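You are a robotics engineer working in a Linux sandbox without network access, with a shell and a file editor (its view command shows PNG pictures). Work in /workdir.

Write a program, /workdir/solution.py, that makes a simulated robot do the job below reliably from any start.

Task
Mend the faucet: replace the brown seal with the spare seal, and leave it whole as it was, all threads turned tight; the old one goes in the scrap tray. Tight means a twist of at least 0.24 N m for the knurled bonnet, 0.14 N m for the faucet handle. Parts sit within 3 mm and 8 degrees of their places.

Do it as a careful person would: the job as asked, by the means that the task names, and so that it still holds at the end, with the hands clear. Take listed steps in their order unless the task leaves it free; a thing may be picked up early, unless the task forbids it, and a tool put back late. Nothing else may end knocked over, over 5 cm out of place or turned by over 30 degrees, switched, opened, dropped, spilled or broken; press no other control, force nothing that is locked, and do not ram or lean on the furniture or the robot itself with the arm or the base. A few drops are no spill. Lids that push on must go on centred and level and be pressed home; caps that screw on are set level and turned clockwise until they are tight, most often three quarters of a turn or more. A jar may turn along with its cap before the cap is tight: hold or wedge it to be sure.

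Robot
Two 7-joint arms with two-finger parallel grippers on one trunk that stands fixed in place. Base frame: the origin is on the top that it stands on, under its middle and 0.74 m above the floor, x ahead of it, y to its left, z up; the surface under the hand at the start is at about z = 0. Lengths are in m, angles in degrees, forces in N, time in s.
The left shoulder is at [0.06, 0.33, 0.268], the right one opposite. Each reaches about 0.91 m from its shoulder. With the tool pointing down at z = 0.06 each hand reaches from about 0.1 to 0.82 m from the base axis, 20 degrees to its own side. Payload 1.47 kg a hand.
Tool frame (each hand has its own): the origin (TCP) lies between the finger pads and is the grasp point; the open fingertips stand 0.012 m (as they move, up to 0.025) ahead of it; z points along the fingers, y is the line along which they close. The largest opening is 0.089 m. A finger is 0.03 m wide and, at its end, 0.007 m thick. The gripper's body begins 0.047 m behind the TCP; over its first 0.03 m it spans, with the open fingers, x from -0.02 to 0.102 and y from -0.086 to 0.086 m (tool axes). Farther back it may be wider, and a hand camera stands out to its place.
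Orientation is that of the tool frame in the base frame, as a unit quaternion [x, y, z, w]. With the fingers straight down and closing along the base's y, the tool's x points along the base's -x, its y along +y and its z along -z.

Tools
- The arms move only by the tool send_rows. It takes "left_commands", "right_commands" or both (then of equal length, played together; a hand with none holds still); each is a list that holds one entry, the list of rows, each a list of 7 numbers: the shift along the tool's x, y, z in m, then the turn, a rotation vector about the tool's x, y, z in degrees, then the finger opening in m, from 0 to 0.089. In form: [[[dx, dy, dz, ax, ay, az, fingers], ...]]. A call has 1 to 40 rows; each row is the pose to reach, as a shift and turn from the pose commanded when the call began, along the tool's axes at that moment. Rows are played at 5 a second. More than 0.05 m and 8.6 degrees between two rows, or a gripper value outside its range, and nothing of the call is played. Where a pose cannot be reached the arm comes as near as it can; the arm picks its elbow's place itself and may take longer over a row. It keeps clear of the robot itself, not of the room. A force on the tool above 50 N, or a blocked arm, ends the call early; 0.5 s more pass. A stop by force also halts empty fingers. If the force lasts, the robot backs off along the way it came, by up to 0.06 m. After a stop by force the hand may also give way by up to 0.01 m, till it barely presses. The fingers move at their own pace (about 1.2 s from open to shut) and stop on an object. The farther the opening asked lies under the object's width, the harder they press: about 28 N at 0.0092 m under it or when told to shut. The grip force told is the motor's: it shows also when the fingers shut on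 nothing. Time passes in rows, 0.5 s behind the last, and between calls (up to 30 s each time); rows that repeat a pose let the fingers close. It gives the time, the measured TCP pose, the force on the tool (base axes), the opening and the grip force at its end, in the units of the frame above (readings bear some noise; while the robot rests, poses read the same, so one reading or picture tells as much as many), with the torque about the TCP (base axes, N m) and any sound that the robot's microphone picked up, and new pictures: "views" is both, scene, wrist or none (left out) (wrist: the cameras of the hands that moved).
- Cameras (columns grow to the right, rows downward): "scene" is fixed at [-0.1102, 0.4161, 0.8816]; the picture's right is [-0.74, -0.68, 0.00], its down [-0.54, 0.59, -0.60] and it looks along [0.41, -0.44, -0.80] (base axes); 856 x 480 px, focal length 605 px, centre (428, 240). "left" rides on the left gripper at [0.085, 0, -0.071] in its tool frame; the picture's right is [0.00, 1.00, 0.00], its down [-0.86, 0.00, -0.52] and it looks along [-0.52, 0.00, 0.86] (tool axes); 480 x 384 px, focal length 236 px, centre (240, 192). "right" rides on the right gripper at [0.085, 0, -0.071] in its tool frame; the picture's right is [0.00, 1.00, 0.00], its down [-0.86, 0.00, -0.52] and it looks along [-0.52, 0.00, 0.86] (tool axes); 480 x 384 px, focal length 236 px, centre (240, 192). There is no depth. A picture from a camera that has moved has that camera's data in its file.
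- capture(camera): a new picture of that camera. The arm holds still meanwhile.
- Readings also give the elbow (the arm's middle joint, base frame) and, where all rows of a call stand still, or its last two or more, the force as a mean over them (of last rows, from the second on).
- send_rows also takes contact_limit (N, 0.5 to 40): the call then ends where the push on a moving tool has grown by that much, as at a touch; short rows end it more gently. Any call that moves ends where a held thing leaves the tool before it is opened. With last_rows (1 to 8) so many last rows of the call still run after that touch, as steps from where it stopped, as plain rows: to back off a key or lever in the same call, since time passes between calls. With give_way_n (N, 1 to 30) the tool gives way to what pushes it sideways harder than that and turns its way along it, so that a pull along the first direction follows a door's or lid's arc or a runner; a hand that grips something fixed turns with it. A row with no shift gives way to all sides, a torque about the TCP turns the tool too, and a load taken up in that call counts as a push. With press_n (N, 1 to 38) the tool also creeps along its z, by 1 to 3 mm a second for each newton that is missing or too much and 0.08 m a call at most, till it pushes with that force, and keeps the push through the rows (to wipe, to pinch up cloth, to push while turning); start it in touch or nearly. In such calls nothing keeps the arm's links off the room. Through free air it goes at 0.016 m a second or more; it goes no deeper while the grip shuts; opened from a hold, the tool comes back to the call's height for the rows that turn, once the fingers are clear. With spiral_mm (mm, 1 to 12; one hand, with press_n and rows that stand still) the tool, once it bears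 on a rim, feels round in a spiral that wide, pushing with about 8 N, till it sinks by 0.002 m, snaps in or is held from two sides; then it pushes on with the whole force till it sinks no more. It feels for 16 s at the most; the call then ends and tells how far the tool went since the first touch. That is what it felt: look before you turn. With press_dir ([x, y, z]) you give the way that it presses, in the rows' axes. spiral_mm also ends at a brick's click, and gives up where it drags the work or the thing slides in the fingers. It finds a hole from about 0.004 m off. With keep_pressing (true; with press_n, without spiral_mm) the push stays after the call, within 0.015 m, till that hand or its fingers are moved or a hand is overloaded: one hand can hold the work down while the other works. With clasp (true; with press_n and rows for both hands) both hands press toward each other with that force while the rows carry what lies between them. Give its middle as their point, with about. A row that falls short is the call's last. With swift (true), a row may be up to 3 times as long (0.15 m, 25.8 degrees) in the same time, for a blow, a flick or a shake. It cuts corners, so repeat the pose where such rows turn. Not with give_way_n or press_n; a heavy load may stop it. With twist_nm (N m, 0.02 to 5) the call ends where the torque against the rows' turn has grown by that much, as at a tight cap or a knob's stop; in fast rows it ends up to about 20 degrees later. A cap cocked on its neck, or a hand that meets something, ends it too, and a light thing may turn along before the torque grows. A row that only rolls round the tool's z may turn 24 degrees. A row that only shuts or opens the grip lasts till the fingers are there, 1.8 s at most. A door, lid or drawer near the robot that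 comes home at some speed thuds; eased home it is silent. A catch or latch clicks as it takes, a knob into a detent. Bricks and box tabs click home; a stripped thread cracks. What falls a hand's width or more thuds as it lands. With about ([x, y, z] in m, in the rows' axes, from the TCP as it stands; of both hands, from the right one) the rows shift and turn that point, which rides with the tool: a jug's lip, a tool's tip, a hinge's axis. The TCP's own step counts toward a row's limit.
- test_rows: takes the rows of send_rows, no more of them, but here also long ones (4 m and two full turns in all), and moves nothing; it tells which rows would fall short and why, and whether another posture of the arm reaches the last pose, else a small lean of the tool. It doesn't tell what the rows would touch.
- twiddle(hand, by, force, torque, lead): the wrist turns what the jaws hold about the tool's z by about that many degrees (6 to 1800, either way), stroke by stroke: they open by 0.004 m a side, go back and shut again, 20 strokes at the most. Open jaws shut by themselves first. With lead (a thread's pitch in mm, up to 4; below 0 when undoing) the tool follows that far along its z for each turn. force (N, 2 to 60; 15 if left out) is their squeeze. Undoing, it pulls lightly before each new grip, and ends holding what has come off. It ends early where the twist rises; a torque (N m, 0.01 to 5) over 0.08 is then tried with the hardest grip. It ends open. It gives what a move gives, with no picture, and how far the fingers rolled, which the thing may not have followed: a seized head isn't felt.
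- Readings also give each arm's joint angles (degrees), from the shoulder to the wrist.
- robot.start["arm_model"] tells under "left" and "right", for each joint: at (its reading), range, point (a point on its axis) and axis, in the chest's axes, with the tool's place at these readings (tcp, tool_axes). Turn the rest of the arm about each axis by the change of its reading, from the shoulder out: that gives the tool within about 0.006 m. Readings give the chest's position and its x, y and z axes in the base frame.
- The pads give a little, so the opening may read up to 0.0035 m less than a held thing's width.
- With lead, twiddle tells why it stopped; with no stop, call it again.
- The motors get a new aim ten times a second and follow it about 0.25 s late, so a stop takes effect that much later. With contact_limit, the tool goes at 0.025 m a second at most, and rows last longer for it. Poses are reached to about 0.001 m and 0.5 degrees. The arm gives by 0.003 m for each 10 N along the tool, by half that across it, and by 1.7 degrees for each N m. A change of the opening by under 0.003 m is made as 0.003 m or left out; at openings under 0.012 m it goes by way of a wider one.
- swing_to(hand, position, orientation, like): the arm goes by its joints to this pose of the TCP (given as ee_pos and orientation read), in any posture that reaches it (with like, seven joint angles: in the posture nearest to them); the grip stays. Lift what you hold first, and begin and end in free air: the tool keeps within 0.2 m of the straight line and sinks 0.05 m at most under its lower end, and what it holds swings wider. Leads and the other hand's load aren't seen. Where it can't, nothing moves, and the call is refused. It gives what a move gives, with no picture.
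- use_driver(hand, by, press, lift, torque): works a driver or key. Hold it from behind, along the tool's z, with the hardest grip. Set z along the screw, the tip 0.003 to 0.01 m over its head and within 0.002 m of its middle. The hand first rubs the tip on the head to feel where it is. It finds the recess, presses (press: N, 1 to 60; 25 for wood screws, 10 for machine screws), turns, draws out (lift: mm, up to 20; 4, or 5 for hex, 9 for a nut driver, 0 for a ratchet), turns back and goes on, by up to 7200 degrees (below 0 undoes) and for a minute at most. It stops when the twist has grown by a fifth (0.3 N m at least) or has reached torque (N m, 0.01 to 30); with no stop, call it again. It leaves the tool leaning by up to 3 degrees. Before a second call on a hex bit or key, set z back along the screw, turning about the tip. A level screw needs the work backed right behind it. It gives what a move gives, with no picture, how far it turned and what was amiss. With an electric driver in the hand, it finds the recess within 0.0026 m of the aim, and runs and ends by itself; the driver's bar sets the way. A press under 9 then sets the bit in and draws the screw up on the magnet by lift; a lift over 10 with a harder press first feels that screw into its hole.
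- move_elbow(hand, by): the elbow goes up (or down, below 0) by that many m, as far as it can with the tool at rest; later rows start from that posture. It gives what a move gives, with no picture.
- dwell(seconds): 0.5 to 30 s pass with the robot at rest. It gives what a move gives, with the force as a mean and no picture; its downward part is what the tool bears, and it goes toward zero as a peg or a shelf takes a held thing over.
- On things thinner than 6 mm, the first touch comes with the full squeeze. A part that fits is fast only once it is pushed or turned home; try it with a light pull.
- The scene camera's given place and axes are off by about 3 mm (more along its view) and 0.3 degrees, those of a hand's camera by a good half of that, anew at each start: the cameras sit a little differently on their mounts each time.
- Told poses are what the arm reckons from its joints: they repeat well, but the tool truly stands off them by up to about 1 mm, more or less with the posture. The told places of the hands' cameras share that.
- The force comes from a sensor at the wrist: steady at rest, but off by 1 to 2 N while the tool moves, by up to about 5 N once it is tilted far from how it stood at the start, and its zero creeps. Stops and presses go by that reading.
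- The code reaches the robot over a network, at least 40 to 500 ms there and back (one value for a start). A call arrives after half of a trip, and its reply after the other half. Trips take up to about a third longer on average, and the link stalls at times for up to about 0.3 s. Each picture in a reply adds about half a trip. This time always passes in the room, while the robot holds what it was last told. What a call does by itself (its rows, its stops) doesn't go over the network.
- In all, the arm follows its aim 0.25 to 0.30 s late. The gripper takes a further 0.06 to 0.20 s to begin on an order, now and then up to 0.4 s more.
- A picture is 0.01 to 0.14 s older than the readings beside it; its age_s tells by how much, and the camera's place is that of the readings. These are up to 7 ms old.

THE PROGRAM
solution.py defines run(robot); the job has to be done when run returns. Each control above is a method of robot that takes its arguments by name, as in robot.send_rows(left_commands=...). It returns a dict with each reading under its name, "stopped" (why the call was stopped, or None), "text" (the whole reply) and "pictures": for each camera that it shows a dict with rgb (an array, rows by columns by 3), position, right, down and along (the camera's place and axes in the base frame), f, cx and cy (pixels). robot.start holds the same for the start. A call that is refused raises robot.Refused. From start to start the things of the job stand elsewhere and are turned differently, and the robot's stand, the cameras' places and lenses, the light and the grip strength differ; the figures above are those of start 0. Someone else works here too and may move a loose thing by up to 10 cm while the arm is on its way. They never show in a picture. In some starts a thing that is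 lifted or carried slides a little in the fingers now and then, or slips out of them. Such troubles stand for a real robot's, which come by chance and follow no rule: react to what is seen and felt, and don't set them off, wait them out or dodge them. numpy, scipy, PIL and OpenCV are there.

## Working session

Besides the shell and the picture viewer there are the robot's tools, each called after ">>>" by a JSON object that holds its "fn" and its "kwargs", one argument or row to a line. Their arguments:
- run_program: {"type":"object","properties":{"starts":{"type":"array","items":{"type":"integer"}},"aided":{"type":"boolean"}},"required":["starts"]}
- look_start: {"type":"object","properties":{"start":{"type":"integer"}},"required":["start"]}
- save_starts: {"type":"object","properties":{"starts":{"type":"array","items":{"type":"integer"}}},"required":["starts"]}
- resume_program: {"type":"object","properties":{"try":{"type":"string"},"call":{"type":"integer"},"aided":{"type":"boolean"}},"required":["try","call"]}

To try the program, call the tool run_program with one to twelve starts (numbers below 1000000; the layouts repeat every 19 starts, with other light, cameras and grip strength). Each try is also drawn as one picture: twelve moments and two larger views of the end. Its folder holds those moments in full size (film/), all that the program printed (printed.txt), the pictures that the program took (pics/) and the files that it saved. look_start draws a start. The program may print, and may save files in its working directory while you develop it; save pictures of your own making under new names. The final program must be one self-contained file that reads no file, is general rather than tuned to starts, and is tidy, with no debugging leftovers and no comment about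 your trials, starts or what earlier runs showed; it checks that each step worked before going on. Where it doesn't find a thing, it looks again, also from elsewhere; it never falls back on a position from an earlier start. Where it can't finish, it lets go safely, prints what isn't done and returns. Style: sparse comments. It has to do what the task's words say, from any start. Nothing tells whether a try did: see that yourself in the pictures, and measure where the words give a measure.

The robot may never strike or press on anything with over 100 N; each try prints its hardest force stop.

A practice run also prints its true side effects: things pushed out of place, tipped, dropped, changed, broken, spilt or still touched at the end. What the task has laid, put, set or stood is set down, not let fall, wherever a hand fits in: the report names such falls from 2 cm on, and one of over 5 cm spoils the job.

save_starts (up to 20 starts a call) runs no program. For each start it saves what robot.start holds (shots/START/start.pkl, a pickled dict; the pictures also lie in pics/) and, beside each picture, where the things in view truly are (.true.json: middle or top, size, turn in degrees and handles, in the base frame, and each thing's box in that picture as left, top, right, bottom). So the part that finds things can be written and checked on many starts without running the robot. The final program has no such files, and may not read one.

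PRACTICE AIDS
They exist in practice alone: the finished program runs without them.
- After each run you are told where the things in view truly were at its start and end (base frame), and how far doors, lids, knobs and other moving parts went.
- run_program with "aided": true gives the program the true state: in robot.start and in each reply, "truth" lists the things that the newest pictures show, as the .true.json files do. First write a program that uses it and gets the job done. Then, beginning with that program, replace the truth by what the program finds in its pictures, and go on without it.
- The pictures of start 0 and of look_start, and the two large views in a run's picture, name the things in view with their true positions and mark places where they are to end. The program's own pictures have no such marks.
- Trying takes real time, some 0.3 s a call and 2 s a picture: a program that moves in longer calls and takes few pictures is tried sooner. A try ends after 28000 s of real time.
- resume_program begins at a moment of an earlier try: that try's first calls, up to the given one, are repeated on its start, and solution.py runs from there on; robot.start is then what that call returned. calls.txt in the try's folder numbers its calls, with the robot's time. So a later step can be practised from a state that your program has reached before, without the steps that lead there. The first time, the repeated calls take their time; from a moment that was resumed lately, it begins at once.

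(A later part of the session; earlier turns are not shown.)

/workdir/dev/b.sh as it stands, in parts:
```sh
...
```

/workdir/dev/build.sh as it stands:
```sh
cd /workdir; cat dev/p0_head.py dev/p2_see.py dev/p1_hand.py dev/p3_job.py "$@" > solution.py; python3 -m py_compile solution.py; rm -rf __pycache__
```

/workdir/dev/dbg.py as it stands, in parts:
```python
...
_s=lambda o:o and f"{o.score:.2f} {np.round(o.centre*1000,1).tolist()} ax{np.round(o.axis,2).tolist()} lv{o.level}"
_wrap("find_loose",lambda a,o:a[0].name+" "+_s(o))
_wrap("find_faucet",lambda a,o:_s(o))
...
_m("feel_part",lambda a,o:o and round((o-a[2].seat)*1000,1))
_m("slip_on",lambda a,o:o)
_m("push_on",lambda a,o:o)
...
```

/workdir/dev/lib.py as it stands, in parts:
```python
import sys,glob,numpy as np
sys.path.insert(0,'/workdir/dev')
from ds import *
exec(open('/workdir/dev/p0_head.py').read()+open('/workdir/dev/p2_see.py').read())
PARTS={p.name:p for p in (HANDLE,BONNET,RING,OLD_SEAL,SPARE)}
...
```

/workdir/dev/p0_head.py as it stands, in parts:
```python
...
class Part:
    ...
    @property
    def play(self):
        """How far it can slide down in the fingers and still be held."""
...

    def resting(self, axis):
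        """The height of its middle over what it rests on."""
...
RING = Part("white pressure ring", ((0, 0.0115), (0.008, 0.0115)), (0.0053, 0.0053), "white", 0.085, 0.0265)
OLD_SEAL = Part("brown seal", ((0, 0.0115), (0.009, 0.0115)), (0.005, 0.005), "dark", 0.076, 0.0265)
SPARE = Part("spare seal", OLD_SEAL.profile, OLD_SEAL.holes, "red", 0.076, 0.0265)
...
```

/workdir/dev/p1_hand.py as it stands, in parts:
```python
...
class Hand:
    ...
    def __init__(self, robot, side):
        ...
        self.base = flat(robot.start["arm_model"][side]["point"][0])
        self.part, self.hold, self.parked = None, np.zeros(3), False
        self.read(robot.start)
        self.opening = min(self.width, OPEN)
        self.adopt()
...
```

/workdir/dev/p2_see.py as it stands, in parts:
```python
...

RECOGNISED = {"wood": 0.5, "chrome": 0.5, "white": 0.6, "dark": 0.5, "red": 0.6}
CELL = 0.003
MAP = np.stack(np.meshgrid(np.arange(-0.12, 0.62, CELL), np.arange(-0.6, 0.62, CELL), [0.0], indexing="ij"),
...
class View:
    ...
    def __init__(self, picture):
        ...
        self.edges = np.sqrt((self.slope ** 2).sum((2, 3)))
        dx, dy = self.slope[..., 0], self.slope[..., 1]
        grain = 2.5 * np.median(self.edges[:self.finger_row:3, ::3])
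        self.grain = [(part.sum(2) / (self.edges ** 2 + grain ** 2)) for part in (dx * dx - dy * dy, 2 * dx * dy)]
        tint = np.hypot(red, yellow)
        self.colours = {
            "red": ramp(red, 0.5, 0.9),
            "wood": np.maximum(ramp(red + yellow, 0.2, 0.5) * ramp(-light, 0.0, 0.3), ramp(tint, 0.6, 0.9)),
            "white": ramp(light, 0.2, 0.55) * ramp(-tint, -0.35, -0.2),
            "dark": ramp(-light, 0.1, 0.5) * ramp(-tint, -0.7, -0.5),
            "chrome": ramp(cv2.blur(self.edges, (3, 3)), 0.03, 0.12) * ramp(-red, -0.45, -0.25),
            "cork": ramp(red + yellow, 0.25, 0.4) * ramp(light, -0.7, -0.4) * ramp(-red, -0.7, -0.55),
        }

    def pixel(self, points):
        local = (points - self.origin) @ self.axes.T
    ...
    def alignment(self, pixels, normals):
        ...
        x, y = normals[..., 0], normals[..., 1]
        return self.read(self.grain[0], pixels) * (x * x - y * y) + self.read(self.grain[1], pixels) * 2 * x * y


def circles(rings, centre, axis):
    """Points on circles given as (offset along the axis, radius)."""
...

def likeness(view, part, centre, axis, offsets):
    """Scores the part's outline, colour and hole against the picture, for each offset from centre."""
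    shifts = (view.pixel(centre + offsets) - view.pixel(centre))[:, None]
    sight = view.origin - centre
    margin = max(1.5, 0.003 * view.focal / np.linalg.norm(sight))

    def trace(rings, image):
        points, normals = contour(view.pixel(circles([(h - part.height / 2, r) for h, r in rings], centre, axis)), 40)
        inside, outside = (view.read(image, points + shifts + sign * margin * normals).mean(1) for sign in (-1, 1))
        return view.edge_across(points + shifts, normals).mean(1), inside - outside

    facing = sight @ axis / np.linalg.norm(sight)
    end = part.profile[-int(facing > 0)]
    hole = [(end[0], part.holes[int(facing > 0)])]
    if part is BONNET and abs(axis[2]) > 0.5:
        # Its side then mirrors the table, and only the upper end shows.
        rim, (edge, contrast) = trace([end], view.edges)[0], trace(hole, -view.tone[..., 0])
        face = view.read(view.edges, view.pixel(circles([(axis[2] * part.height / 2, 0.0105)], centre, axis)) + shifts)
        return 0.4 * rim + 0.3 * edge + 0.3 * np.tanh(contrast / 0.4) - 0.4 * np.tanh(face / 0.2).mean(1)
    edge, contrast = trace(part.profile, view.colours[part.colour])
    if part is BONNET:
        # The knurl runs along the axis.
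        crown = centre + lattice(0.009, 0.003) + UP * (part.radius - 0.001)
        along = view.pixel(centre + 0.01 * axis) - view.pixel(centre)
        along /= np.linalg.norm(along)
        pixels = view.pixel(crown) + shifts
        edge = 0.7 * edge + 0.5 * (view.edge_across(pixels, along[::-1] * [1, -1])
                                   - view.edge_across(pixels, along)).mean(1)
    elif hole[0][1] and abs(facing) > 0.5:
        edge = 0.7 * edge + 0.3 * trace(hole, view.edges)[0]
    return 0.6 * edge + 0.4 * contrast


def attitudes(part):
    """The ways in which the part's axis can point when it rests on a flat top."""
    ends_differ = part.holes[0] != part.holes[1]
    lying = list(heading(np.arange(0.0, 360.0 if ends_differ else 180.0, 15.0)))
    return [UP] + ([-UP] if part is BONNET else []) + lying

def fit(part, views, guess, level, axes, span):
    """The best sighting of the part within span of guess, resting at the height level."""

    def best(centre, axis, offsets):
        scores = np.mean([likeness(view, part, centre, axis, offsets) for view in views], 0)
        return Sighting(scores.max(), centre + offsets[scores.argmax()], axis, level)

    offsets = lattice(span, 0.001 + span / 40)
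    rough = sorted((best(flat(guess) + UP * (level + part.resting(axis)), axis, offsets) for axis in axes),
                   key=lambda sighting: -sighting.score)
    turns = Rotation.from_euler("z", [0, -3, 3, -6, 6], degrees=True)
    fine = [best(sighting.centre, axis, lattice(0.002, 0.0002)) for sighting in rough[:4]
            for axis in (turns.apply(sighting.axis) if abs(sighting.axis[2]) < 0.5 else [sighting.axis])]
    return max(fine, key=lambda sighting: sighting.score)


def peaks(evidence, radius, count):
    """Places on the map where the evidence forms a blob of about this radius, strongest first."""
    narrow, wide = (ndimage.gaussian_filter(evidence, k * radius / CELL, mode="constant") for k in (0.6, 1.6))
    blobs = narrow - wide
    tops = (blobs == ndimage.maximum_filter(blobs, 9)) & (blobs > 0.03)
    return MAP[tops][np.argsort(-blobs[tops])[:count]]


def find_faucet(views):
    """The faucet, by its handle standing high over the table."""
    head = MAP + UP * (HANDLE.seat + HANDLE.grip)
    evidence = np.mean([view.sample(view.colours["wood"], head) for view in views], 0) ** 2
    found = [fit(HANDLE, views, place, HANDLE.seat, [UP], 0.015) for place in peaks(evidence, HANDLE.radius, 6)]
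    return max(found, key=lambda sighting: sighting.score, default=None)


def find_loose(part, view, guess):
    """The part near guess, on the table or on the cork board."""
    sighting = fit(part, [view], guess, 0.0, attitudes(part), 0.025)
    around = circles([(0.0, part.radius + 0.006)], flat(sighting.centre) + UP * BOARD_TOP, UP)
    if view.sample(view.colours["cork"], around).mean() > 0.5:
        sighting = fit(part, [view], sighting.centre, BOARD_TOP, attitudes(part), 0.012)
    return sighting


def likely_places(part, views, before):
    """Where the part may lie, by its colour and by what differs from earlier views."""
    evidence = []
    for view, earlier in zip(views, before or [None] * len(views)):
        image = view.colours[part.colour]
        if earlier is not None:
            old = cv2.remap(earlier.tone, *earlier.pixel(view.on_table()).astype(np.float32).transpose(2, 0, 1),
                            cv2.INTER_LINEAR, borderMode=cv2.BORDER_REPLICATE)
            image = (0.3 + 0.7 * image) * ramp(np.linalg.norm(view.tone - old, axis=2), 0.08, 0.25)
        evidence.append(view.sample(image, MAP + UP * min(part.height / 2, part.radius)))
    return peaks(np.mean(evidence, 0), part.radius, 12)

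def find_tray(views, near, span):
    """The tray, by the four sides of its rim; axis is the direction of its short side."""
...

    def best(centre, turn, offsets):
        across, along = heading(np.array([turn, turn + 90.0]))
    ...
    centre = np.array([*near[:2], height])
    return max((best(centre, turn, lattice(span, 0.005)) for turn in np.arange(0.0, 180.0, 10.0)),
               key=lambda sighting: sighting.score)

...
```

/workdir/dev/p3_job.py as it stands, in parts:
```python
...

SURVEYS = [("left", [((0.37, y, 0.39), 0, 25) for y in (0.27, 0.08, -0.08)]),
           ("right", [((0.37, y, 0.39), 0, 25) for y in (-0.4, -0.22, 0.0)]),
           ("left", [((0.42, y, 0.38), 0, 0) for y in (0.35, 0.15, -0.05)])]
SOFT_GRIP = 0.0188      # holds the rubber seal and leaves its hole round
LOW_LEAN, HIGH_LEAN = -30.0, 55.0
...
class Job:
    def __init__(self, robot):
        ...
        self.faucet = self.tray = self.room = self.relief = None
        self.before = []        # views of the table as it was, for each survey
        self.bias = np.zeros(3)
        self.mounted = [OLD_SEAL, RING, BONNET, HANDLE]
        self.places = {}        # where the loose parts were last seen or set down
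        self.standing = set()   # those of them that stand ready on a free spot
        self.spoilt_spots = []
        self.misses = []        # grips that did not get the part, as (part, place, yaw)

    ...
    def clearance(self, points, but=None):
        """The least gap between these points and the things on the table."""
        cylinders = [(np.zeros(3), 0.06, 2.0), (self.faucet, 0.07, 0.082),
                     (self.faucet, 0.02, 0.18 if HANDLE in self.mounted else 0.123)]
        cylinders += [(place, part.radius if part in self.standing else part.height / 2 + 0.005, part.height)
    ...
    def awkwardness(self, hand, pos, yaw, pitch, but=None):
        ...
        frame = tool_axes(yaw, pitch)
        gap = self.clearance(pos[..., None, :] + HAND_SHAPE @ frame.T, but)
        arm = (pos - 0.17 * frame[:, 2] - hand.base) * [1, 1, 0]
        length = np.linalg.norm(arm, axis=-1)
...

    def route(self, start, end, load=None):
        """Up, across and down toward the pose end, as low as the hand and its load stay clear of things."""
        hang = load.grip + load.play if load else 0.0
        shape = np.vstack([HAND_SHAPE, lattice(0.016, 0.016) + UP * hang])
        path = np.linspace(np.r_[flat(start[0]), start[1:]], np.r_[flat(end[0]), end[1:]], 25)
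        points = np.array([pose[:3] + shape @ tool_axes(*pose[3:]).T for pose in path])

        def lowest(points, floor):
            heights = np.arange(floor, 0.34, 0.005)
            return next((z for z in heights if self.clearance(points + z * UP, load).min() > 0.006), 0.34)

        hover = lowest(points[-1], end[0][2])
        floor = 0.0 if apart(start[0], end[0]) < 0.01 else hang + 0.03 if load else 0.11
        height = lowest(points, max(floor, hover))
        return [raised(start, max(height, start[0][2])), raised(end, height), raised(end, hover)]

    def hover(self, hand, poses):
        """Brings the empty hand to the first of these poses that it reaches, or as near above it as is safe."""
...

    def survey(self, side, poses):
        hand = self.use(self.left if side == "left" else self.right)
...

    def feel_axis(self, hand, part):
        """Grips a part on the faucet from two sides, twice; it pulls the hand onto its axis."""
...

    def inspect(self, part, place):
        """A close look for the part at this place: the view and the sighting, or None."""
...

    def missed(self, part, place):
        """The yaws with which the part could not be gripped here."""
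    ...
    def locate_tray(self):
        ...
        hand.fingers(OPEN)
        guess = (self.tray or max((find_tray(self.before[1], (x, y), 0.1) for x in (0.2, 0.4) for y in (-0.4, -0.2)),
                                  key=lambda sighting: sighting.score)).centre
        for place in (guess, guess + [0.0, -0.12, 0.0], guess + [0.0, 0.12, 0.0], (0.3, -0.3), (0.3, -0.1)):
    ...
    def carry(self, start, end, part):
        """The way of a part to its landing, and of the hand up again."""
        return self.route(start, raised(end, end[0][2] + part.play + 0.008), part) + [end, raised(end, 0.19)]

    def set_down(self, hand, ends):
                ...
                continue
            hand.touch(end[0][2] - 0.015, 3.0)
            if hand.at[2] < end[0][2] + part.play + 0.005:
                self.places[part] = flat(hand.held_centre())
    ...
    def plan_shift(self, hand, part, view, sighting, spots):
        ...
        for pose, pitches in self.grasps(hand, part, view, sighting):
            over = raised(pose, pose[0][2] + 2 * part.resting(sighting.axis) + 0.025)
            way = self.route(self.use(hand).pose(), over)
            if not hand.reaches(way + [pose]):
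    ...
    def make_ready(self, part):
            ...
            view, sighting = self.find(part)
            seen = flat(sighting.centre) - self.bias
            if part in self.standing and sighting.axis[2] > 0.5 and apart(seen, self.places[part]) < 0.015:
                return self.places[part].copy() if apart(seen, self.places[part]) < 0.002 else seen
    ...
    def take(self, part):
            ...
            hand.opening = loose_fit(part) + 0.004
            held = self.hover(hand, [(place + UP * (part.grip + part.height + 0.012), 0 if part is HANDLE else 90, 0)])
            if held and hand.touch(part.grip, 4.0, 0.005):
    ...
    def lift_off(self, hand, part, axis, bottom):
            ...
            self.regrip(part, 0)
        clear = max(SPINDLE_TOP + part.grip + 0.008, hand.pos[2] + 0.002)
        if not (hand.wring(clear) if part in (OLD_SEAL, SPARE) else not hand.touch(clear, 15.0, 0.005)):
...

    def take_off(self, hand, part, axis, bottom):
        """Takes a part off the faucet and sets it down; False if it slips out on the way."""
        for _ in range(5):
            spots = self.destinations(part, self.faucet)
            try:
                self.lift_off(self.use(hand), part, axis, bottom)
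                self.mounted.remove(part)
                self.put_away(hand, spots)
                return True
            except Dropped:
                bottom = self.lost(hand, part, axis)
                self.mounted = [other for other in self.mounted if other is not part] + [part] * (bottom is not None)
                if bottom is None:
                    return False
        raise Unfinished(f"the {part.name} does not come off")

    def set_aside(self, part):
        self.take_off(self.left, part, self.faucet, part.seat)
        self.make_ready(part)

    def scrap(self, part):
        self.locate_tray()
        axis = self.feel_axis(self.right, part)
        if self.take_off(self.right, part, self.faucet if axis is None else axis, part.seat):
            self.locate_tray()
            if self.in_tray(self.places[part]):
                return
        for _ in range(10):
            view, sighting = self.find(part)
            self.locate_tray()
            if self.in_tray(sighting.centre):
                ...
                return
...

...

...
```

```bash
cd /workdir; python3 - <<'E'
s=open('dev/p2_see.py').read()
a=s.index('RECOGNISED ='); b=s.index('CELL = 0.003')
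s=s[:a]+s[b:]
a=s.index('        dx, dy = self.slope[..., 0]'); b=s.index('    def pixel(self')
s=s[:a]+'''        dx, dy = self.slope[..., 0], self.slope[..., 1]
        power = self.edges ** 2 + (2.5 * np.median(self.edges[:self.finger_row:3, ::3])) ** 2
        self.run = (dx * dx - dy * dy).sum(2) / power, (2 * dx * dy).sum(2) / power
        not_red = ramp(-red, -0.6, -0.35)
        self.colours = {
            "red": ramp(red, 0.5, 0.9),
            "white": ramp(light, -0.17, 0.03) * not_red,
            "brown": ramp(-light, -0.15, 0.07) * not_red,
            "wood": np.maximum(ramp(red + yellow, 0.2, 0.5) * ramp(-light, 0.0, 0.3), ramp(np.hypot(red, yellow), 0.6, 0.9)),
            "chrome": ramp(cv2.blur(self.edges, (3, 3)), 0.03, 0.12) * not_red,
            "cork": ramp(red + yellow, 0.25, 0.4) * ramp(light, -0.7, -0.4) * ramp(-red, -0.7, -0.55),
        }

'''+s[b:]
s=s.replace('self.grain[','self.run[')
s=s.replace('''        return self.read(self.run[0], pixels) * (x * x - y * y) + self.read(self.run[1], pixels) * 2 * x * y
''','''        return self.read(self.run[0], pixels) * (x * x - y * y) + self.read(self.run[1], pixels) * 2 * x * y

    def change(self, earlier):
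        """How much each pixel differs from an earlier view from the same place; edges may shift by a pixel."""
        grid = earlier.pixel(self.on_table()).astype(np.float32)
        old = cv2.remap(earlier.tone, grid, None, cv2.INTER_LINEAR, borderMode=cv2.BORDER_REPLICATE)
        excess = self.tone - np.clip(self.tone, cv2.erode(old, None), cv2.dilate(old, None))
        return np.tanh(np.linalg.norm(excess, axis=2) / 0.3)
''')
a=s.index('def likeness('); b=s.index('def attitudes(')
s=s[:a]+'''def likeness(view, part, centre, axis, offsets):
    """Scores the part's edges, hole and colour against the picture, for each offset from centre."""
    shifts = (view.pixel(centre + offsets) - view.pixel(centre))[:, None]
    sight = view.origin - centre
    facing = sight @ axis / np.linalg.norm(sight)
    margin = max(1.5, 0.003 * view.focal / np.linalg.norm(sight))
    colour = view.colours[part.colour]

    def trace(rings, image):
        points, normals = contour(view.pixel(circles([(h - part.height / 2, r) for h, r in rings], centre, axis)), 40)
        points = points + shifts
        edge = 0.75 * view.alignment(points, normals) + 0.25 * view.edge_across(points, normals)
        contrast = view.read(image, points - margin * normals) - view.read(image, points + margin * normals)
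        return edge.mean(1), contrast.mean(1)

    outline, contrast = trace(part.profile, colour)
    if part is HANDLE:
        return (outline + contrast) / 2
    end, upright = int(facing > 0), abs(axis[2]) > 0.5
    rim = trace([part.profile[-end]], colour)[0]
    hole, darkness = trace([(end * part.height, part.holes[end])], -view.tone[..., 0])
    shown = ramp(abs(facing), 0.15, 0.5)
    scores, weights = [outline, rim, hole, np.tanh(darkness / 0.3)], [1.0, 0.6 * shown, 0.5 * shown, 0.4 * shown]
    top = (circles([(part.height / 2, 0.008)], centre, UP) if upright
           else centre + UP * (part.radius - 0.001) + lattice(part.height / 4, part.height / 12))
    top = view.pixel(top) + shifts
    if part is not BONNET:
        return np.average(scores, 0, weights) * (0.4 + 0.6 * view.read(colour, top).mean(1))
    if upright:
        # Its side then mirrors the table.
        return np.average(scores, 0, [0.3, 1.0] + weights[2:])
    knurl = view.pixel(centre + 0.01 * axis) - view.pixel(centre)
    stripes = -view.alignment(top, knurl / np.linalg.norm(knurl)).mean(1)
    return np.average(scores + [stripes, contrast], 0, weights + [0.7, 0.7])


'''+s[b:]
a=s.index('def fit('); b=s.index('def peaks(')
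s=s[:a]+'''def fit(part, views, guess, level, axes, span):
    """The best sighting of the part within span of guess, resting at the height level; views may disagree a little."""
    wide, near = lattice(span, 0.0015), lattice(0.0024, 0.0002)
    side = round(len(wide) ** 0.5)

    def rough(axis):
        centre = flat(guess) + UP * (level + part.resting(axis))
        scores = np.mean([ndimage.maximum_filter(likeness(view, part, centre, axis, wide).reshape(side, side),
                                                 min(len(views), 3)) for view in views], 0)
        return Sighting(scores.max(), centre + wide[scores.argmax()], axis, level)

    def fine(centre, axis):
        scores = np.array([likeness(view, part, centre, axis, near) for view in views])
        return Sighting(scores.max(1).mean(), centre + near[scores.argmax(1)].mean(0), axis, level)

    turns = Rotation.from_euler("z", [0, -3, 3, -6, 6], degrees=True)
    return best(fine(sighting.centre, axis) for sighting in sorted(map(rough, axes), key=lambda s: -s.score)[:5]
                for axis in (turns.apply(sighting.axis) if abs(sighting.axis[2]) < 0.5 else [sighting.axis]))


'''+s[b:]
a=s.index('def find_faucet('); b=s.index('def find_tray(')
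s=s[:a]+'''def find_faucet(views):
    """The faucet, by its handle standing high over the table."""
    head = MAP + UP * (HANDLE.seat + HANDLE.grip)
    evidence = np.mean([view.sample(view.colours["wood"], head) for view in views], 0) ** 2
    return best(fit(HANDLE, views, place, HANDLE.seat, [UP], 0.015) for place in peaks(evidence, HANDLE.radius)[:6])


def find_loose(part, views, guess):
    """The part near guess, on the table or on the cork board."""
    sighting = fit(part, views, guess, 0.0, attitudes(part), 0.025 + part.height / 5)
    around = circles([(0.0, part.radius + 0.006)], flat(sighting.centre) + UP * BOARD_TOP, UP)
    if np.mean([view.sample(view.colours["cork"], around) for view in views]) > 0.5:
        sighting = fit(part, views, sighting.centre, BOARD_TOP, attitudes(part), 0.012)
    return sighting


def likely_places(part, views, before):
    """Where the part may lie: the spare seal shows by its colour, any other by what differs from earlier views."""
    evidence = []
    for view, earlier in zip(views, before):
        image = view.colours["red"].copy() if part is SPARE else view.change(earlier)
        image[view.finger_row:] = np.nan
        evidence.append(view.sample(image, MAP + UP * min(part.height / 2, part.radius), np.nan))
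    return peaks(np.ma.median(np.ma.masked_invalid(evidence), 0).filled(0), part.radius)


'''+s[b:]
s=s.replace('def peaks(evidence, radius, count):','def peaks(evidence, radius):').replace('np.argsort(-blobs[tops])[:count]]','np.argsort(-blobs[tops])]')
s=s.replace('''def circles(''','''def best(sightings):
    return max(sightings, key=lambda sighting: sighting.score, default=None)


def circles(''')
s=s.replace('    def best(centre, turn, offsets):','    def match(centre, turn, offsets):').replace('''    return max((best(centre, turn, lattice(span, 0.005)) for turn in np.arange(0.0, 180.0, 10.0)),
               key=lambda sighting: sighting.score)''','''    return best(match(centre, turn, lattice(span, 0.005)) for turn in np.arange(0.0, 180.0, 10.0))''')
open('dev/p2_see.py','w').write(s)
s=open('dev/p0_head.py').read().replace('"dark", 0.076','"brown", 0.076'); open('dev/p0_head.py','w').write(s)
E
cat > dev/t5.py <<'E'
import lib,time,json
from t4 import *
def tool(v): return np.array([[-.86,0,-.52],[0,1,0],[-.52,0,.86]]).T@v.axes[[1,0,2]]   # rows = tool axes in base
G=groups(sys.argv[2:] or ['runs/036*']); B={}
def level(part,t):
    lv=t['centre'][2]-part.resting(UP if state(t)!='lie' else heading(0.)); return round(lv,3) if lv>.002 else 0
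for run,part,t,ss in G:
    for s in ss:
        v=V(s); ax=attitudes(part) if state(t)=='lie' else [UP if state(t)=='up' or part is not BONNET else -UP]
        o=fit(part,[v],np.array(t['centre']),level(part,t),ax,.0045)
        B.setdefault((run,s['side']),[]).append(tool(v)@flat(o.centre-t['centre']))
B={k:np.median(v,0) for k,v in B.items()}
for run,part,t,ss in sorted(G,key=lambda g:g[1].name):
    if not any(k in part.name for k in sys.argv[1].split(',')): continue
    views=[V(s) for s in ss]; c=np.array(t['centre']); lv=level(part,t); g=np.array(ss[0]['who'][2])
    for v,s in zip(views,ss): v.origin=v.origin-tool(v).T@B[run,s['side']]
    t0=time.time(); o=find_loose(part,views,g); dt=time.time()-t0
    q=find_loose(part,views[:1],g)
    others=[find_loose(p,views,g).score for p in PARTS.values() if p is not part]
    print(run[-3:],part.name[:6],state(t),lv,'|',said(part,o),o.level,f'{bearing(o.axis):.0f} {o.score:.2f} e{apart(o.centre,c)*1e3:.1f} {dt:.0f}s | {said(part,q)} {q.score:.2f} e{apart(q.centre,c)*1e3:.0f}','| others',np.round(others,2))
E
for p in brown,bonnet ring,handle; do python3 dev/t5.py $p > /tmp/o_$p & done; wait; cat /tmp/o_*,*
```

```text
228 brown  up 0.004 | up 0.0 0 0.86 e1.4 1s | up 0.83 e2 | others [0.24 0.31 0.39 0.35]
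229 brown  lie 0 | lie 0.0 78 0.52 e1.2 1s | lie 0.51 e0 | others [0.2  0.16 0.22 0.21]
231 brown  up 0.004 | up 0.0 0 0.86 e0.9 1s | up 0.83 e3 | others [0.37 0.32 0.34 0.34]
233 brown  lie 0 | lie 0.0 66 0.62 e1.4 1s | lie 0.65 e1 | others [0.15 0.2  0.24 0.25]
235 brown  up 0.004 | up 0.0 0 0.79 e1.5 1s | up 0.75 e2 | others [0.33 0.32 0.31 0.31]
236 brown  lie 0 | lie 0.0 45 0.59 e1.1 1s | lie 0.63 e1 | others [0.15 0.25 0.37 0.24]
237 brown  up 0 | up 0.0 0 0.69 e1.1 1s | up 0.70 e1 | others [0.12 0.24 0.28 0.28]
238 brown  inv 0 | up 0.0 0 0.68 e0.9 1s | up 0.69 e0 | others [0.25 0.25 0.27 0.27]
239 brown  up 0.004 | up 0.0 0 0.80 e0.3 1s | up 0.72 e2 | others [0.36 0.28 0.32 0.32]
228 knurle up 0 | up 0.0 0 0.81 e0.9 2s | up 0.86 e1 | others [0.24 0.24 0.43 0.17]
229 knurle inv 0 | inv 0.0 -180 0.78 e1.0 2s | inv 0.78 e0 | others [0.16 0.19 0.41 0.16]
231 knurle up 0.006 | up 0.0 0 0.73 e1.5 2s | up 0.84 e2 | others [0.32 0.25 0.34 0.14]
233 knurle lie 0 | lie 0.0 63 0.61 e0.2 2s | lie 0.60 e0 | others [0.18 0.43 0.41 0.2 ]
235 knurle lie 0 | lie 0.0 -63 0.63 e1.4 2s | lie 0.68 e1 | others [0.32 0.5  0.49 0.22]
236 knurle up 0 | up 0.0 0 0.80 e0.5 2s | up 0.82 e0 | others [0.33 0.25 0.38 0.15]
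237 knurle lie 0.01 | lie 0.0 -165 0.59 e0.9 2s | lie 0.63 e5 | others [0.37 0.43 0.36 0.2 ]
238 knurle up 0 | up 0.0 0 0.80 e0.8 2s | up 0.86 e0 | others [0.2  0.24 0.33 0.13]
239 knurle up 0 | up 0.0 0 0.70 e1.1 2s | up 0.72 e1 | others [0.24 0.4  0.26 0.17]
228 faucet lie 0 | lie 0.0 30 0.67 e1.2 1s | lie 0.68 e1 | others [0.33 0.48 0.5  0.36]
229 faucet lie 0 | lie 0.0 177 0.63 e0.7 1s | lie 0.65 e0 | others [0.38 0.55 0.56 0.52]
230 faucet lie 0 | lie 0.0 -45 0.74 e0.7 1s | lie 0.80 e0 | others [0.38 0.35 0.55 0.29]
231 faucet lie 0 | lie 0.0 -90 0.85 e1.1 1s | lie 0.87 e1 | others [0.33 0.78 0.49 0.42]
233 faucet lie 0 | lie 0.0 96 0.82 e1.1 1s | lie 0.80 e1 | others [0.31 0.26 0.46 0.41]
235 faucet up 0 | up 0.0 0 0.77 e0.8 1s | up 0.74 e1 | others [0.32 0.29 0.4  0.21]
237 faucet up 0 | up 0.0 0 0.81 e0.9 1s | up 0.81 e1 | others [0.31 0.22 0.31 0.22]
238 faucet lie 0 | lie 0.0 72 0.86 e1.3 0s | lie 0.86 e1 | others [0.38 0.48 0.42 0.34]
239 faucet lie 0 | lie 0.0 75 0.84 e1.3 1s | lie 0.84 e2 | others [0.33 0.33 0.52 0.35]
229 white  up 0 | up 0.0 0 0.93 e0.7 1s | up 0.92 e0 | others [0.18 0.26 0.37 0.37]
231 white  lie 0 | lie 0.0 6 0.86 e1.2 1s | lie 0.76 e1 | others [0.85 0.32 0.41 0.4 ]
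233 white  lie 0 | lie 0.0 99 0.77 e0.7 1s | lie 0.93 e1 | others [0.13 0.18 0.32 0.3 ]
235 white  lie 0 | lie 0.0 99 0.77 e0.3 1s | lie 0.92 e0 | others [0.26 0.25 0.35 0.3 ]
236 white  inv 0 | up 0.0 0 0.91 e0.7 0s | up 0.91 e1 | others [0.22 0.41 0.56 0.37]
237 white  up 0 | up 0.0 0 0.93 e1.7 1s | up 0.90 e1 | others [0.15 0.29 0.38 0.37]
238 white  up 0 | up 0.0 0 0.88 e0.8 1s | up 0.87 e1 | others [0.2  0.35 0.55 0.36]
```

```bash
cd /workdir; cat > dev/ed.py <<'E'
def sub(f,a,b):
    f='/workdir/dev/'+f; s=open(f).read(); assert s.count(a)==1,(f,a,s.count(a)); open(f,'w').write(s.replace(a,b))
def between(f,a,b,new):
    f='/workdir/dev/'+f; s=open(f).read(); assert s.count(a)==1,(a,s.count(a)); i=s.index(a); j=s.index(b,i+1) if b else len(s); open(f,'w').write(s[:i]+new+s[j:])
H,S,M,J='p0_head.py','p2_see.py','p1_hand.py','p3_job.py'
E
python3 - <<'E'
import sys; sys.path.insert(0,'/workdir/dev')
from ed import *
between(H,'    def play(self):','    def resting','''    def hang(self):
        """How far it can hang below the TCP after sliding in the fingers."""
        return self.height + 0.025

''')
sub(S,'CELL = 0.003\n','RECOGNISED = {HANDLE: 0.5, BONNET: 0.52, RING: 0.62, OLD_SEAL: 0.45, SPARE: 0.6}\nCELL = 0.003\n')
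between(S,'def find_loose(','def likely_places','''def find_loose(part, views, guess):
    """The part near guess, on the table or on something as high as the cork board."""
    low = fit(part, views, guess, 0.0, attitudes(part), 0.025 + part.height / 5)
    high = fit(part, views, low.centre, BOARD_TOP, attitudes(part), 0.012)
    around = circles([(0.0, part.radius + 0.006)], flat(high.centre) + UP * BOARD_TOP, UP)
    cork = np.mean([view.sample(view.colours["cork"], around) for view in views])
    return high if high.score - low.score > 0.25 / len(views) ** 2 * (0.5 - cork) else low


''')
sub(M,'''        self.part, self.hold, self.parked = None, np.zeros(3), False
''','''        self.part, self.hold, self.parked = None, np.zeros(3), False
        self.bias = np.zeros(3)     # by how much its camera misplaces near things, in the tool's axes
''')
sub(J,'''        self.bias = np.zeros(3)
''','')
sub(J,'''        self.before = []        # views of the table as it was, for each survey''','''        self.before = []        # views of the table as it was''')
between(J,'SURVEYS =','SOFT_GRIP','''SURVEY = ([("left", (0.42, y, 0.38), 0) for y in (0.35, 0.15, -0.05)]
          + [("left", (0.37, y, 0.39), 25) for y in (-0.08, 0.08, 0.27)]
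          + [("right", (0.37, y, 0.39), 25) for y in (-0.4, -0.22, 0.0)])
''')
sub(J,'''        cylinders = [(np.zeros(3), 0.06, 2.0), (self.faucet, 0.07, 0.082),
                     (self.faucet, 0.02, 0.18 if HANDLE in self.mounted else 0.123)]''','''        cylinders = [(self.faucet, 0.07, 0.082), (self.faucet, 0.02, 0.18 if HANDLE in self.mounted else 0.123)]''')
sub(J,'''        gap = self.clearance(pos[..., None, :] + HAND_SHAPE @ frame.T, but)
''','''        points = pos[..., None, :] + HAND_SHAPE @ frame.T
        gap = np.minimum(self.clearance(points, but), apart(points, 0.0).min(-1) - 0.06)
''')
between(J,'    def route(','    def hover(','''    def route(self, start, end, load=None):
        """Up, across and down to over the pose end, clear of things; what lies lower is left to touch."""
        shape = np.vstack([HAND_SHAPE, lattice(0.016, 0.016) + UP * (load.hang if load else 0.0)])
        path = np.linspace(np.r_[flat(start[0]), start[1:]], np.r_[flat(end[0]), end[1:]], 25)
        points = np.array([pose[:3] + shape @ tool_axes(*pose[3:]).T for pose in path])

        def lowest(points, floor):
            heights = np.arange(floor, 0.34, 0.005)
            return next((z for z in heights if self.clearance(points + z * UP, load).min() > 0.006), 0.34)

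        hover = lowest(points[-1], max(end[0][2], 0.085 + (load.grip if load else 0.025)))
        height = lowest(points, hover)
        return [raised(start, max(height, start[0][2])), raised(end, height), raised(end, hover)]

''')
between(J,'    def survey(','    def feel_axis(','''    def survey(self):
        views = []
        for side, pos, pitch in SURVEY:
            hand = self.use(self.left if side == "left" else self.right)
            if hand.opening < OPEN:
                hand.fingers(OPEN)
            hand.swing(pos, 0, pitch)
            views.append(hand.look())
        return views

    def sight_handle(self, hand, place):
        """A close look at the handle on the faucet."""
        self.use(hand).fingers(OPEN)
        hand.swing(flat(place) + 0.28 * UP, 0, 0)
        hand.to_height(HANDLE.seat + 0.14, contact_limit=5.0)
        return fit(HANDLE, [hand.look()], place, HANDLE.seat, [UP], 0.015)

    def locate_faucet(self):
        """Finds the faucet's axis by sight and then by touch, which also tells each camera's error."""
        for _ in range(3):
            self.before = self.survey()
            for far in filter(None, (find_faucet(self.before[k:k + 3]) for k in (3, 6, 0))):
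                near = {hand: self.sight_handle(hand, far.centre) for hand in (self.right, self.left)}
                if near[self.left].score < 0.45:
                    continue
                self.faucet = flat(near[self.left].centre)
                self.room = bare_room(self.before)
                # What is not bare table behind the faucet is taken to rise steeply, as the leaflet does.
                covered = ndimage.distance_transform_edt(self.room == 0) * CELL
                self.relief = np.minimum(2 * covered, 0.27) * (MAP[..., 0] > self.faucet[0] + 0.09)
                self.faucet = self.feel_axis(self.left, HANDLE)
                if self.faucet is not None:
                    for hand, sighting in near.items():
                        hand.bias = tool_axes(0).T @ flat(sighting.centre - self.faucet) * (sighting.score > 0.45)
                    return
        raise Unfinished("the faucet was not found")

''')
between(J,'    def inspect(','    def missed(','''    def viewpoints(self, hand, part, place):
        """Poses for a close look at this place, best first."""
        inward = bearing(place - hand.base) + 180
        turns = [*product(range(0, 360, 45), [0]), *product(inward + np.array([-60, 0, 60, 180]), [-25, 25])]
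        poses = [(flat(place) + 0.14 * UP, hand.unwound(yaw, place), pitch) for yaw, pitch in turns]
        poses.sort(key=lambda pose: self.awkwardness(hand, *pose) + abs(pose[2]) / 300)
        return [(flat(place) + 0.14 * UP, 0, 0)] * (part in self.standing) + poses

    def inspect(self, part, place):
        """Looks closely for the part, from three sides unless it plainly stands here: a view and the sighting, or None."""
        for hand in self.hands_for(part, place):
            poses, views = self.viewpoints(hand, part, place), []
            hand.opening = 0.06
            while poses and len(views) < 3 and self.hover(hand, poses):
                views.append(hand.look())
                views[-1].origin -= hand.axes @ hand.bias
                sighting = find_loose(part, views, place)
                expected = part is SPARE or part in self.places and apart(sighting.centre, self.places[part]) < 0.01
                if expected and sighting.score > 0.65 and sighting.axis[2] > 0.5:
                    break
                poses = [pose for pose in poses if heading(pose[1]) @ heading(hand.yaw) < 0.2]
            if views:
                return (views[0], sighting) if sighting.score > RECOGNISED[part] else None
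        return None

    def candidates(self, part):
        """Places worth a close look: where the part was last, then all over the table."""
        if part in self.places:
            yield self.places[part]
            del self.places[part]
            self.standing.discard(part)
        elif part is SPARE and HANDLE in self.mounted:
            yield from likely_places(part, self.before, self.before)[:1]
        yield from [place for place in likely_places(part, self.survey(), self.before)
                    if all(apart(place, known) > 0.03 for known in self.places.values())][:4]
        yield from likely_places(part, self.survey(), self.before)[:10]

    def find(self, part):
        for place in self.candidates(part):
            found = self.inspect(part, place)
            if found and len(self.missed(part, found[1].centre)) < 3:
                return found
        raise Unfinished(f"the {part.name} was not found")

''')
sub(J,'''        guess = (self.tray or max((find_tray(self.before[1], (x, y), 0.1) for x in (0.2, 0.4) for y in (-0.4, -0.2)),
                                  key=lambda sighting: sighting.score)).centre''','''        guess = (self.tray or best(find_tray(self.before[6:], near, 0.1)
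                                   for near in product((0.2, 0.4), (-0.4, -0.2)))).centre''')
sub(J,'''        return self.route(start, raised(end, end[0][2] + part.play + 0.008), part) + [end, raised(end, 0.19)]''','''        return self.route(start, end, part) + [end, raised(end, 0.19)]''')
sub(J,'''            hand.touch(end[0][2] - 0.015, 3.0)
            if hand.at[2] < end[0][2] + part.play + 0.005:''','''            hand.touch(end[0][2] - 0.015, 3.0)
            if hand.at[2] < end[0][2] + part.hang - part.grip + 0.005:''')
sub(J,'''            over = raised(pose, pose[0][2] + 2 * part.resting(sighting.axis) + 0.025)
            way = self.route(self.use(hand).pose(), over)''','''            way = self.route(self.use(hand).pose(), pose)''')
sub(J,'''            seen = flat(sighting.centre) - self.bias
''','''            seen = flat(sighting.centre)
''')
sub(J,'''[(place + UP * (part.grip + part.height + 0.012), 0 if part is HANDLE else 90, 0)]''','''[(place + UP * part.grip, 0 if part is HANDLE else 90, 0)]''')
sub(J,'''max(SPINDLE_TOP + part.grip + 0.008, hand.pos[2] + 0.002)''','''max(SPINDLE_TOP + part.hang + 0.002, hand.pos[2] + 0.002)''')
sub(J,'''max(hand.pos[2], SPINDLE_TOP + part.grip + 0.008), 15.0''','''max(hand.pos[2], SPINDLE_TOP + part.hang + 0.002), 15.0''')
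between(J,'    def take_off(','    def line_up(','''    def take_off(self, hand, part, axis, bottom):
        """Takes a part off the faucet and sets it down, unless it slips out on the way."""
        for _ in range(6):
            spots = self.destinations(part, self.faucet)
            try:
                self.lift_off(self.use(hand), part, axis, bottom)
                self.mounted.remove(part)
                self.put_away(hand, spots)
                return
            except Dropped:
                bottom = self.lost(hand, part, axis)
                self.mounted = [other for other in self.mounted if other is not part] + [part] * (bottom is not None)
                if bottom is None:
                    return
        raise Unfinished(f"the {part.name} does not come off")

    def set_aside(self, part):
        self.take_off(self.left, part, self.faucet, part.seat)
        self.make_ready(part)

    def scrap(self, part):
        self.locate_tray()
        axis = self.feel_axis(self.right, part)
        self.take_off(self.right, part, self.faucet if axis is None else axis, part.seat)
        with suppress(Unfinished):      # the faucet is put together even if the old seal stays lost
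            for _ in range(10):
                view, sighting = self.find(part)
                self.places[part] = flat(sighting.centre)
                self.locate_tray()
                self.scrapped = self.in_tray(sighting.centre)
                if self.scrapped:
                    return
                self.shift(part, view, sighting)
        self.withdraw()

''')
sub(J,'''        self.spoilt_spots = []
''','''        self.scrapped = False
        self.spoilt_spots = []
''')
between(J,'def run(robot):',None,'''def run(robot):
    job = Job(robot)
    steps = [("find the faucet", job.locate_faucet), ("lay the spare seal ready", partial(job.make_ready, SPARE)),
             *[(f"take the {part.name} off", partial(job.set_aside, part)) for part in (HANDLE, BONNET, RING)],
             ("take the brown seal off", partial(job.scrap, OLD_SEAL)),
             *[(f"put the {part.name} on", partial(job.put_on, part)) for part in (SPARE, RING, BONNET, HANDLE)]]
    try:
        while steps:
            steps[0][1]()
            del steps[0]
    except (Unfinished, robot.Refused) as reason:
        print(f"Stopped: {reason}.")
    with suppress(robot.Refused):
        job.withdraw()
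    undone = [name for name, _ in steps] + ["put the brown seal in the scrap tray"] * (not job.scrapped)
    print(f"Not done: {', '.join(undone)}." if undone else "The faucet is mended.")
''')
sub('dbg.py','''_wrap("find_loose",lambda a,o:a[0].name+" "+_s(o))''','''_wrap("find_loose",lambda a,o:a[0].name+" "+_s(o)+f" n{len(a[1])}")''')
sub('dbg.py','''_m("slip_on"''','''_m("sight_handle",lambda a,o:_s(o))
_m("inspect",lambda a,o:o and _s(o[1]))
_m("slip_on"''')
E
cat > dev/x4.py <<'E'

# test of the recovery: let parts go at random moments, and misplace remembered parts
import os as _os
_S={"drops":0,"moves":0}
_play=Hand.play
def _sab_play(self,poses,**options):
    rng=_S.get("rng")
    if rng is not None and self.part and len(poses)>1 and _S["drops"]<_MAXD and _S.get(self.part.name,0)<2:
        who=_who(); f=_sys._getframe(); names=[]
        while f: names.append(f.f_code.co_name); f=f.f_back
        rate=1/_TFREE if ("set_down" in names or "line_up" in names) else 0 if "fingers" in names else 1/600
        if self.part is SPARE: rate/=3
        if rng.random()<rate*0.2*len(poses):
            cut=int(rng.integers(0,len(poses))); poses=(list(poses)+[poses[-1]]*3)[:min(cut+3,40)]
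            rows=[self.row(*p) for p in poses]
            for r in rows[cut:]: r[6]=0.05
            name=self.part.name; _S["drops"]+=1; _S[name]=_S.get(name,0)+1
            self.read(self.robot.send_rows(**{self.side+"_commands":[rows]},**options)); self.adopt(); self.part=None; self.opening=0.05
            log("== SAB drop",name[:5],np.round(poses[min(cut,len(poses)-1)][0]*1000).astype(int).tolist())
            raise Dropped
    return _play(self,poses,**options)
Hand.play=_sab_play
_MAXD,_TFREE=4,14
_take=Job.take
def _sab_take(self,part):
    rng=_S["rng"]
    if part in self.places and part is not SPARE and rng.random()<0.2:
        p=self.places[part]+rng.uniform(.02,.1)*heading(rng.uniform(0,360))
        if apart(p,self.faucet)>.1 and apart(p,0)>.15: self.places[part]=p; log("== SAB move",part.name[:5])
    return _take(self,part)
Job.take=_sab_take
_run=run
def run(robot):
    _S["rng"]=np.random.default_rng(int(np.asarray(robot.start["pictures"]["left"]["rgb"]).sum())); _run(robot)
E
cat > dev/ov.py <<'E'
import sys,re,os
for d in sys.argv[1:]:
    if not os.path.exists(d+'/log.txt'): print(d,'no log'); continue
    t=0; out=[]; touches=0; tw=0; tilt=0; inop=None; n=0; part=''
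    for l in open(d+'/log.txt'):
        l=l.strip()
        if l[0].isdigit():
            t=int(float(l.split()[0]))
            if 'touch<slip_on' in l: touches+=1
            m=re.search(r'F\[(.*?)\] t(\S+)',l); F=max(abs(float(x)) for x in m[1].split(',')); tw=float(m[2])
            if F>18: out.append(f'{t}:F{F:.0f}@{l.split()[2][:22]}')
            if 'passed its' in l: out.append(f'{t}:FORCESTOP@{l.split()[2][:22]}')
            if 'SHORT' in l or 'block' in l: out.append(f'{t}:SHORT@{l.split()[2][:22]}')
            if 'left the tool' in l: out.append(f'{t}:SLIP')
            if 'crack' in l: out.append(f'{t}:CRACK')
            if inop:
                for x in re.findall(r' y-?\d+ t(\d+)(?: |$)',l): tilt=max(tilt,int(x))
        elif l.startswith('# find_loose'): last=l
        elif l.startswith('== inspect ->'):
            m=re.search(r'find_loose (\w+).*? (-?\d\.\d\d) \[(.*?)\] ax\[(.*?)\].* n(\d)',last); ax=float(m[4].split(', ')[2])
            if 'None' in l: out.append(f"{t}:no-{m[1][:3]}{m[2]}")
            elif m[5]!='1': out.append(f"{t}:{m[1][:3]}{m[2]}@{','.join(str(round(float(x))) for x in m[3].split(', '))}/{'up' if ax>.5 else 'inv' if ax<-.5 else 'lie'}")
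        elif l.startswith('== sight_handle ->') and float(l.split()[3])<.6: out.append('fa'+l.split()[3])
        elif l.startswith('# likely') and t>130: out.append('survey')
        elif l.startswith('== DROPPED'): out.append(f'DROP@{l.split()[-1]}')
        elif l.startswith('== SAB'): out.append(f'{t}:{l[3:].replace(" ","")}')
        elif l.startswith('== shift') and '->' not in l: out.append('shift')
        elif re.match(r'== (slip_on|push_on) [a-z]',l): touches=0; tilt=0; inop=1
        elif re.match(r'== (slip_on|push_on) ->',l):
            if 'True' not in l or touches>3: out.append(f"{t}:{l[3:7]}{'' if 'True' in l else 'FAIL'}x{touches}t{tilt}")
            inop=None
        elif l.startswith('== feel_part ->'): out.append('f'+l.split()[-1][:4])
        elif l.startswith('== screw_tight ->'): out.append(f"tw{tw}{'' if 'True' in l else 'FAIL'}")
    print(d.split('/')[-1][4:],t,' '.join(out[:60]),'...' if len(out)>60 else '')
E
sh dev/b.sh dev/dbg.py dev/x4.py; cat > dev/t9.py <<'E'
from lib import *
for run in sorted(glob.glob('runs/03[456]*')):
    S=[s for s in shots(run)]; t=S[9]['T'].get('faucet handle')
    if not t: continue
    c=np.array(t['centre']); o=[find_faucet([V(s) for s in S[k:k+3]]) for k in (6,3,0)]
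    n=fit(HANDLE,[V(S[9])],c+[.003,.004,0],HANDLE.seat,[UP],.015)
    print(run[-3:],' '.join('none' if q is None else f'{q.score:.2f}e{apart(q.centre,c)*1e3:.0f}' for q in o),f'|{n.score:.2f}e{apart(n.centre,c)*1e3:.0f}',end=' ; ')
E
python3 dev/t9.py
```

```text
ok
t40 0.74e0 0.41e3 0.19e550 |0.56e2 ; t44 0.69e3 0.37e2 0.21e553 |0.73e2 ; t47 0.52e2 0.61e0 0.19e360 |0.74e1 ; t48 0.66e1 0.39e2 0.18e375 |0.69e1 ; t53 0.71e0 0.40e2 0.20e325 |0.66e2 ; t58 0.51e3 0.63e3 0.24e243 |0.74e1 ; t60 0.69e4 0.37e5 0.19e319 |0.62e3 ; t61 0.62e5 0.37e3 0.18e272 |0.70e6 ; t62 0.66e0 0.55e3 0.26e584 |0.75e2 ; t64 0.66e3 0.36e3 0.19e337 |0.76e3 ; t65 0.65e5 0.37e1 0.20e291 |0.73e4 ; t68 0.64e2 0.35e3 0.22e357 |0.67e1 ; t69 0.62e5 0.36e1 0.22e320 |0.77e3 ; t70 0.63e4 0.51e1 0.20e340 |0.74e1 ; t71 0.65e1 0.49e3 0.23e582 |0.66e1 ; t73 0.62e2 0.33e0 0.19e300 |0.69e1 ; t74 0.59e4 0.14e634 0.20e326 |0.57e4 ; 228 0.66e5 0.35e1 0.22e279 |0.67e2 ; 229 0.50e2 0.55e3 0.25e240 |0.74e2 ; 230 0.78e2 0.43e2 0.19e549 |0.68e2 ; 231 0.70e1 0.17e588 0.17e320 |0.74e0 ; 232 0.67e0 0.40e3 0.19e264 |0.67e1 ; 233 0.64e1 0.50e1 0.25e579 |0.73e2 ; 234 0.73e4 0.40e2 0.22e555 |0.66e4 ; 235 0.67e1 0.40e3 0.20e335 |0.79e2 ; 236 0.66e1 0.37e3 0.18e290 |0.65e2 ; 237 0.51e6 0.59e1 0.18e366 |0.74e2 ; 238 0.69e1 0.38e2 0.20e372 |0.62e1 ; 239 0.62e1 0.37e2 0.15e528 |0.76e0 ; 
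```

```bash
cd /workdir; python3 - <<'E'
import sys; sys.path.insert(0,'/workdir/dev')
from ed import *
sub(J,'''            for far in filter(None, (find_faucet(self.before[k:k + 3]) for k in (3, 6, 0))):
''','''            glimpses = [find_faucet(self.before[k:k + 3]) for k in (3, 6, 0)]
            for far in (glimpse for glimpse in glimpses if glimpse and glimpse.score > 0.3):
''')
E
sh dev/b.sh dev/dbg.py dev/x4.py
```

```text
ok
```

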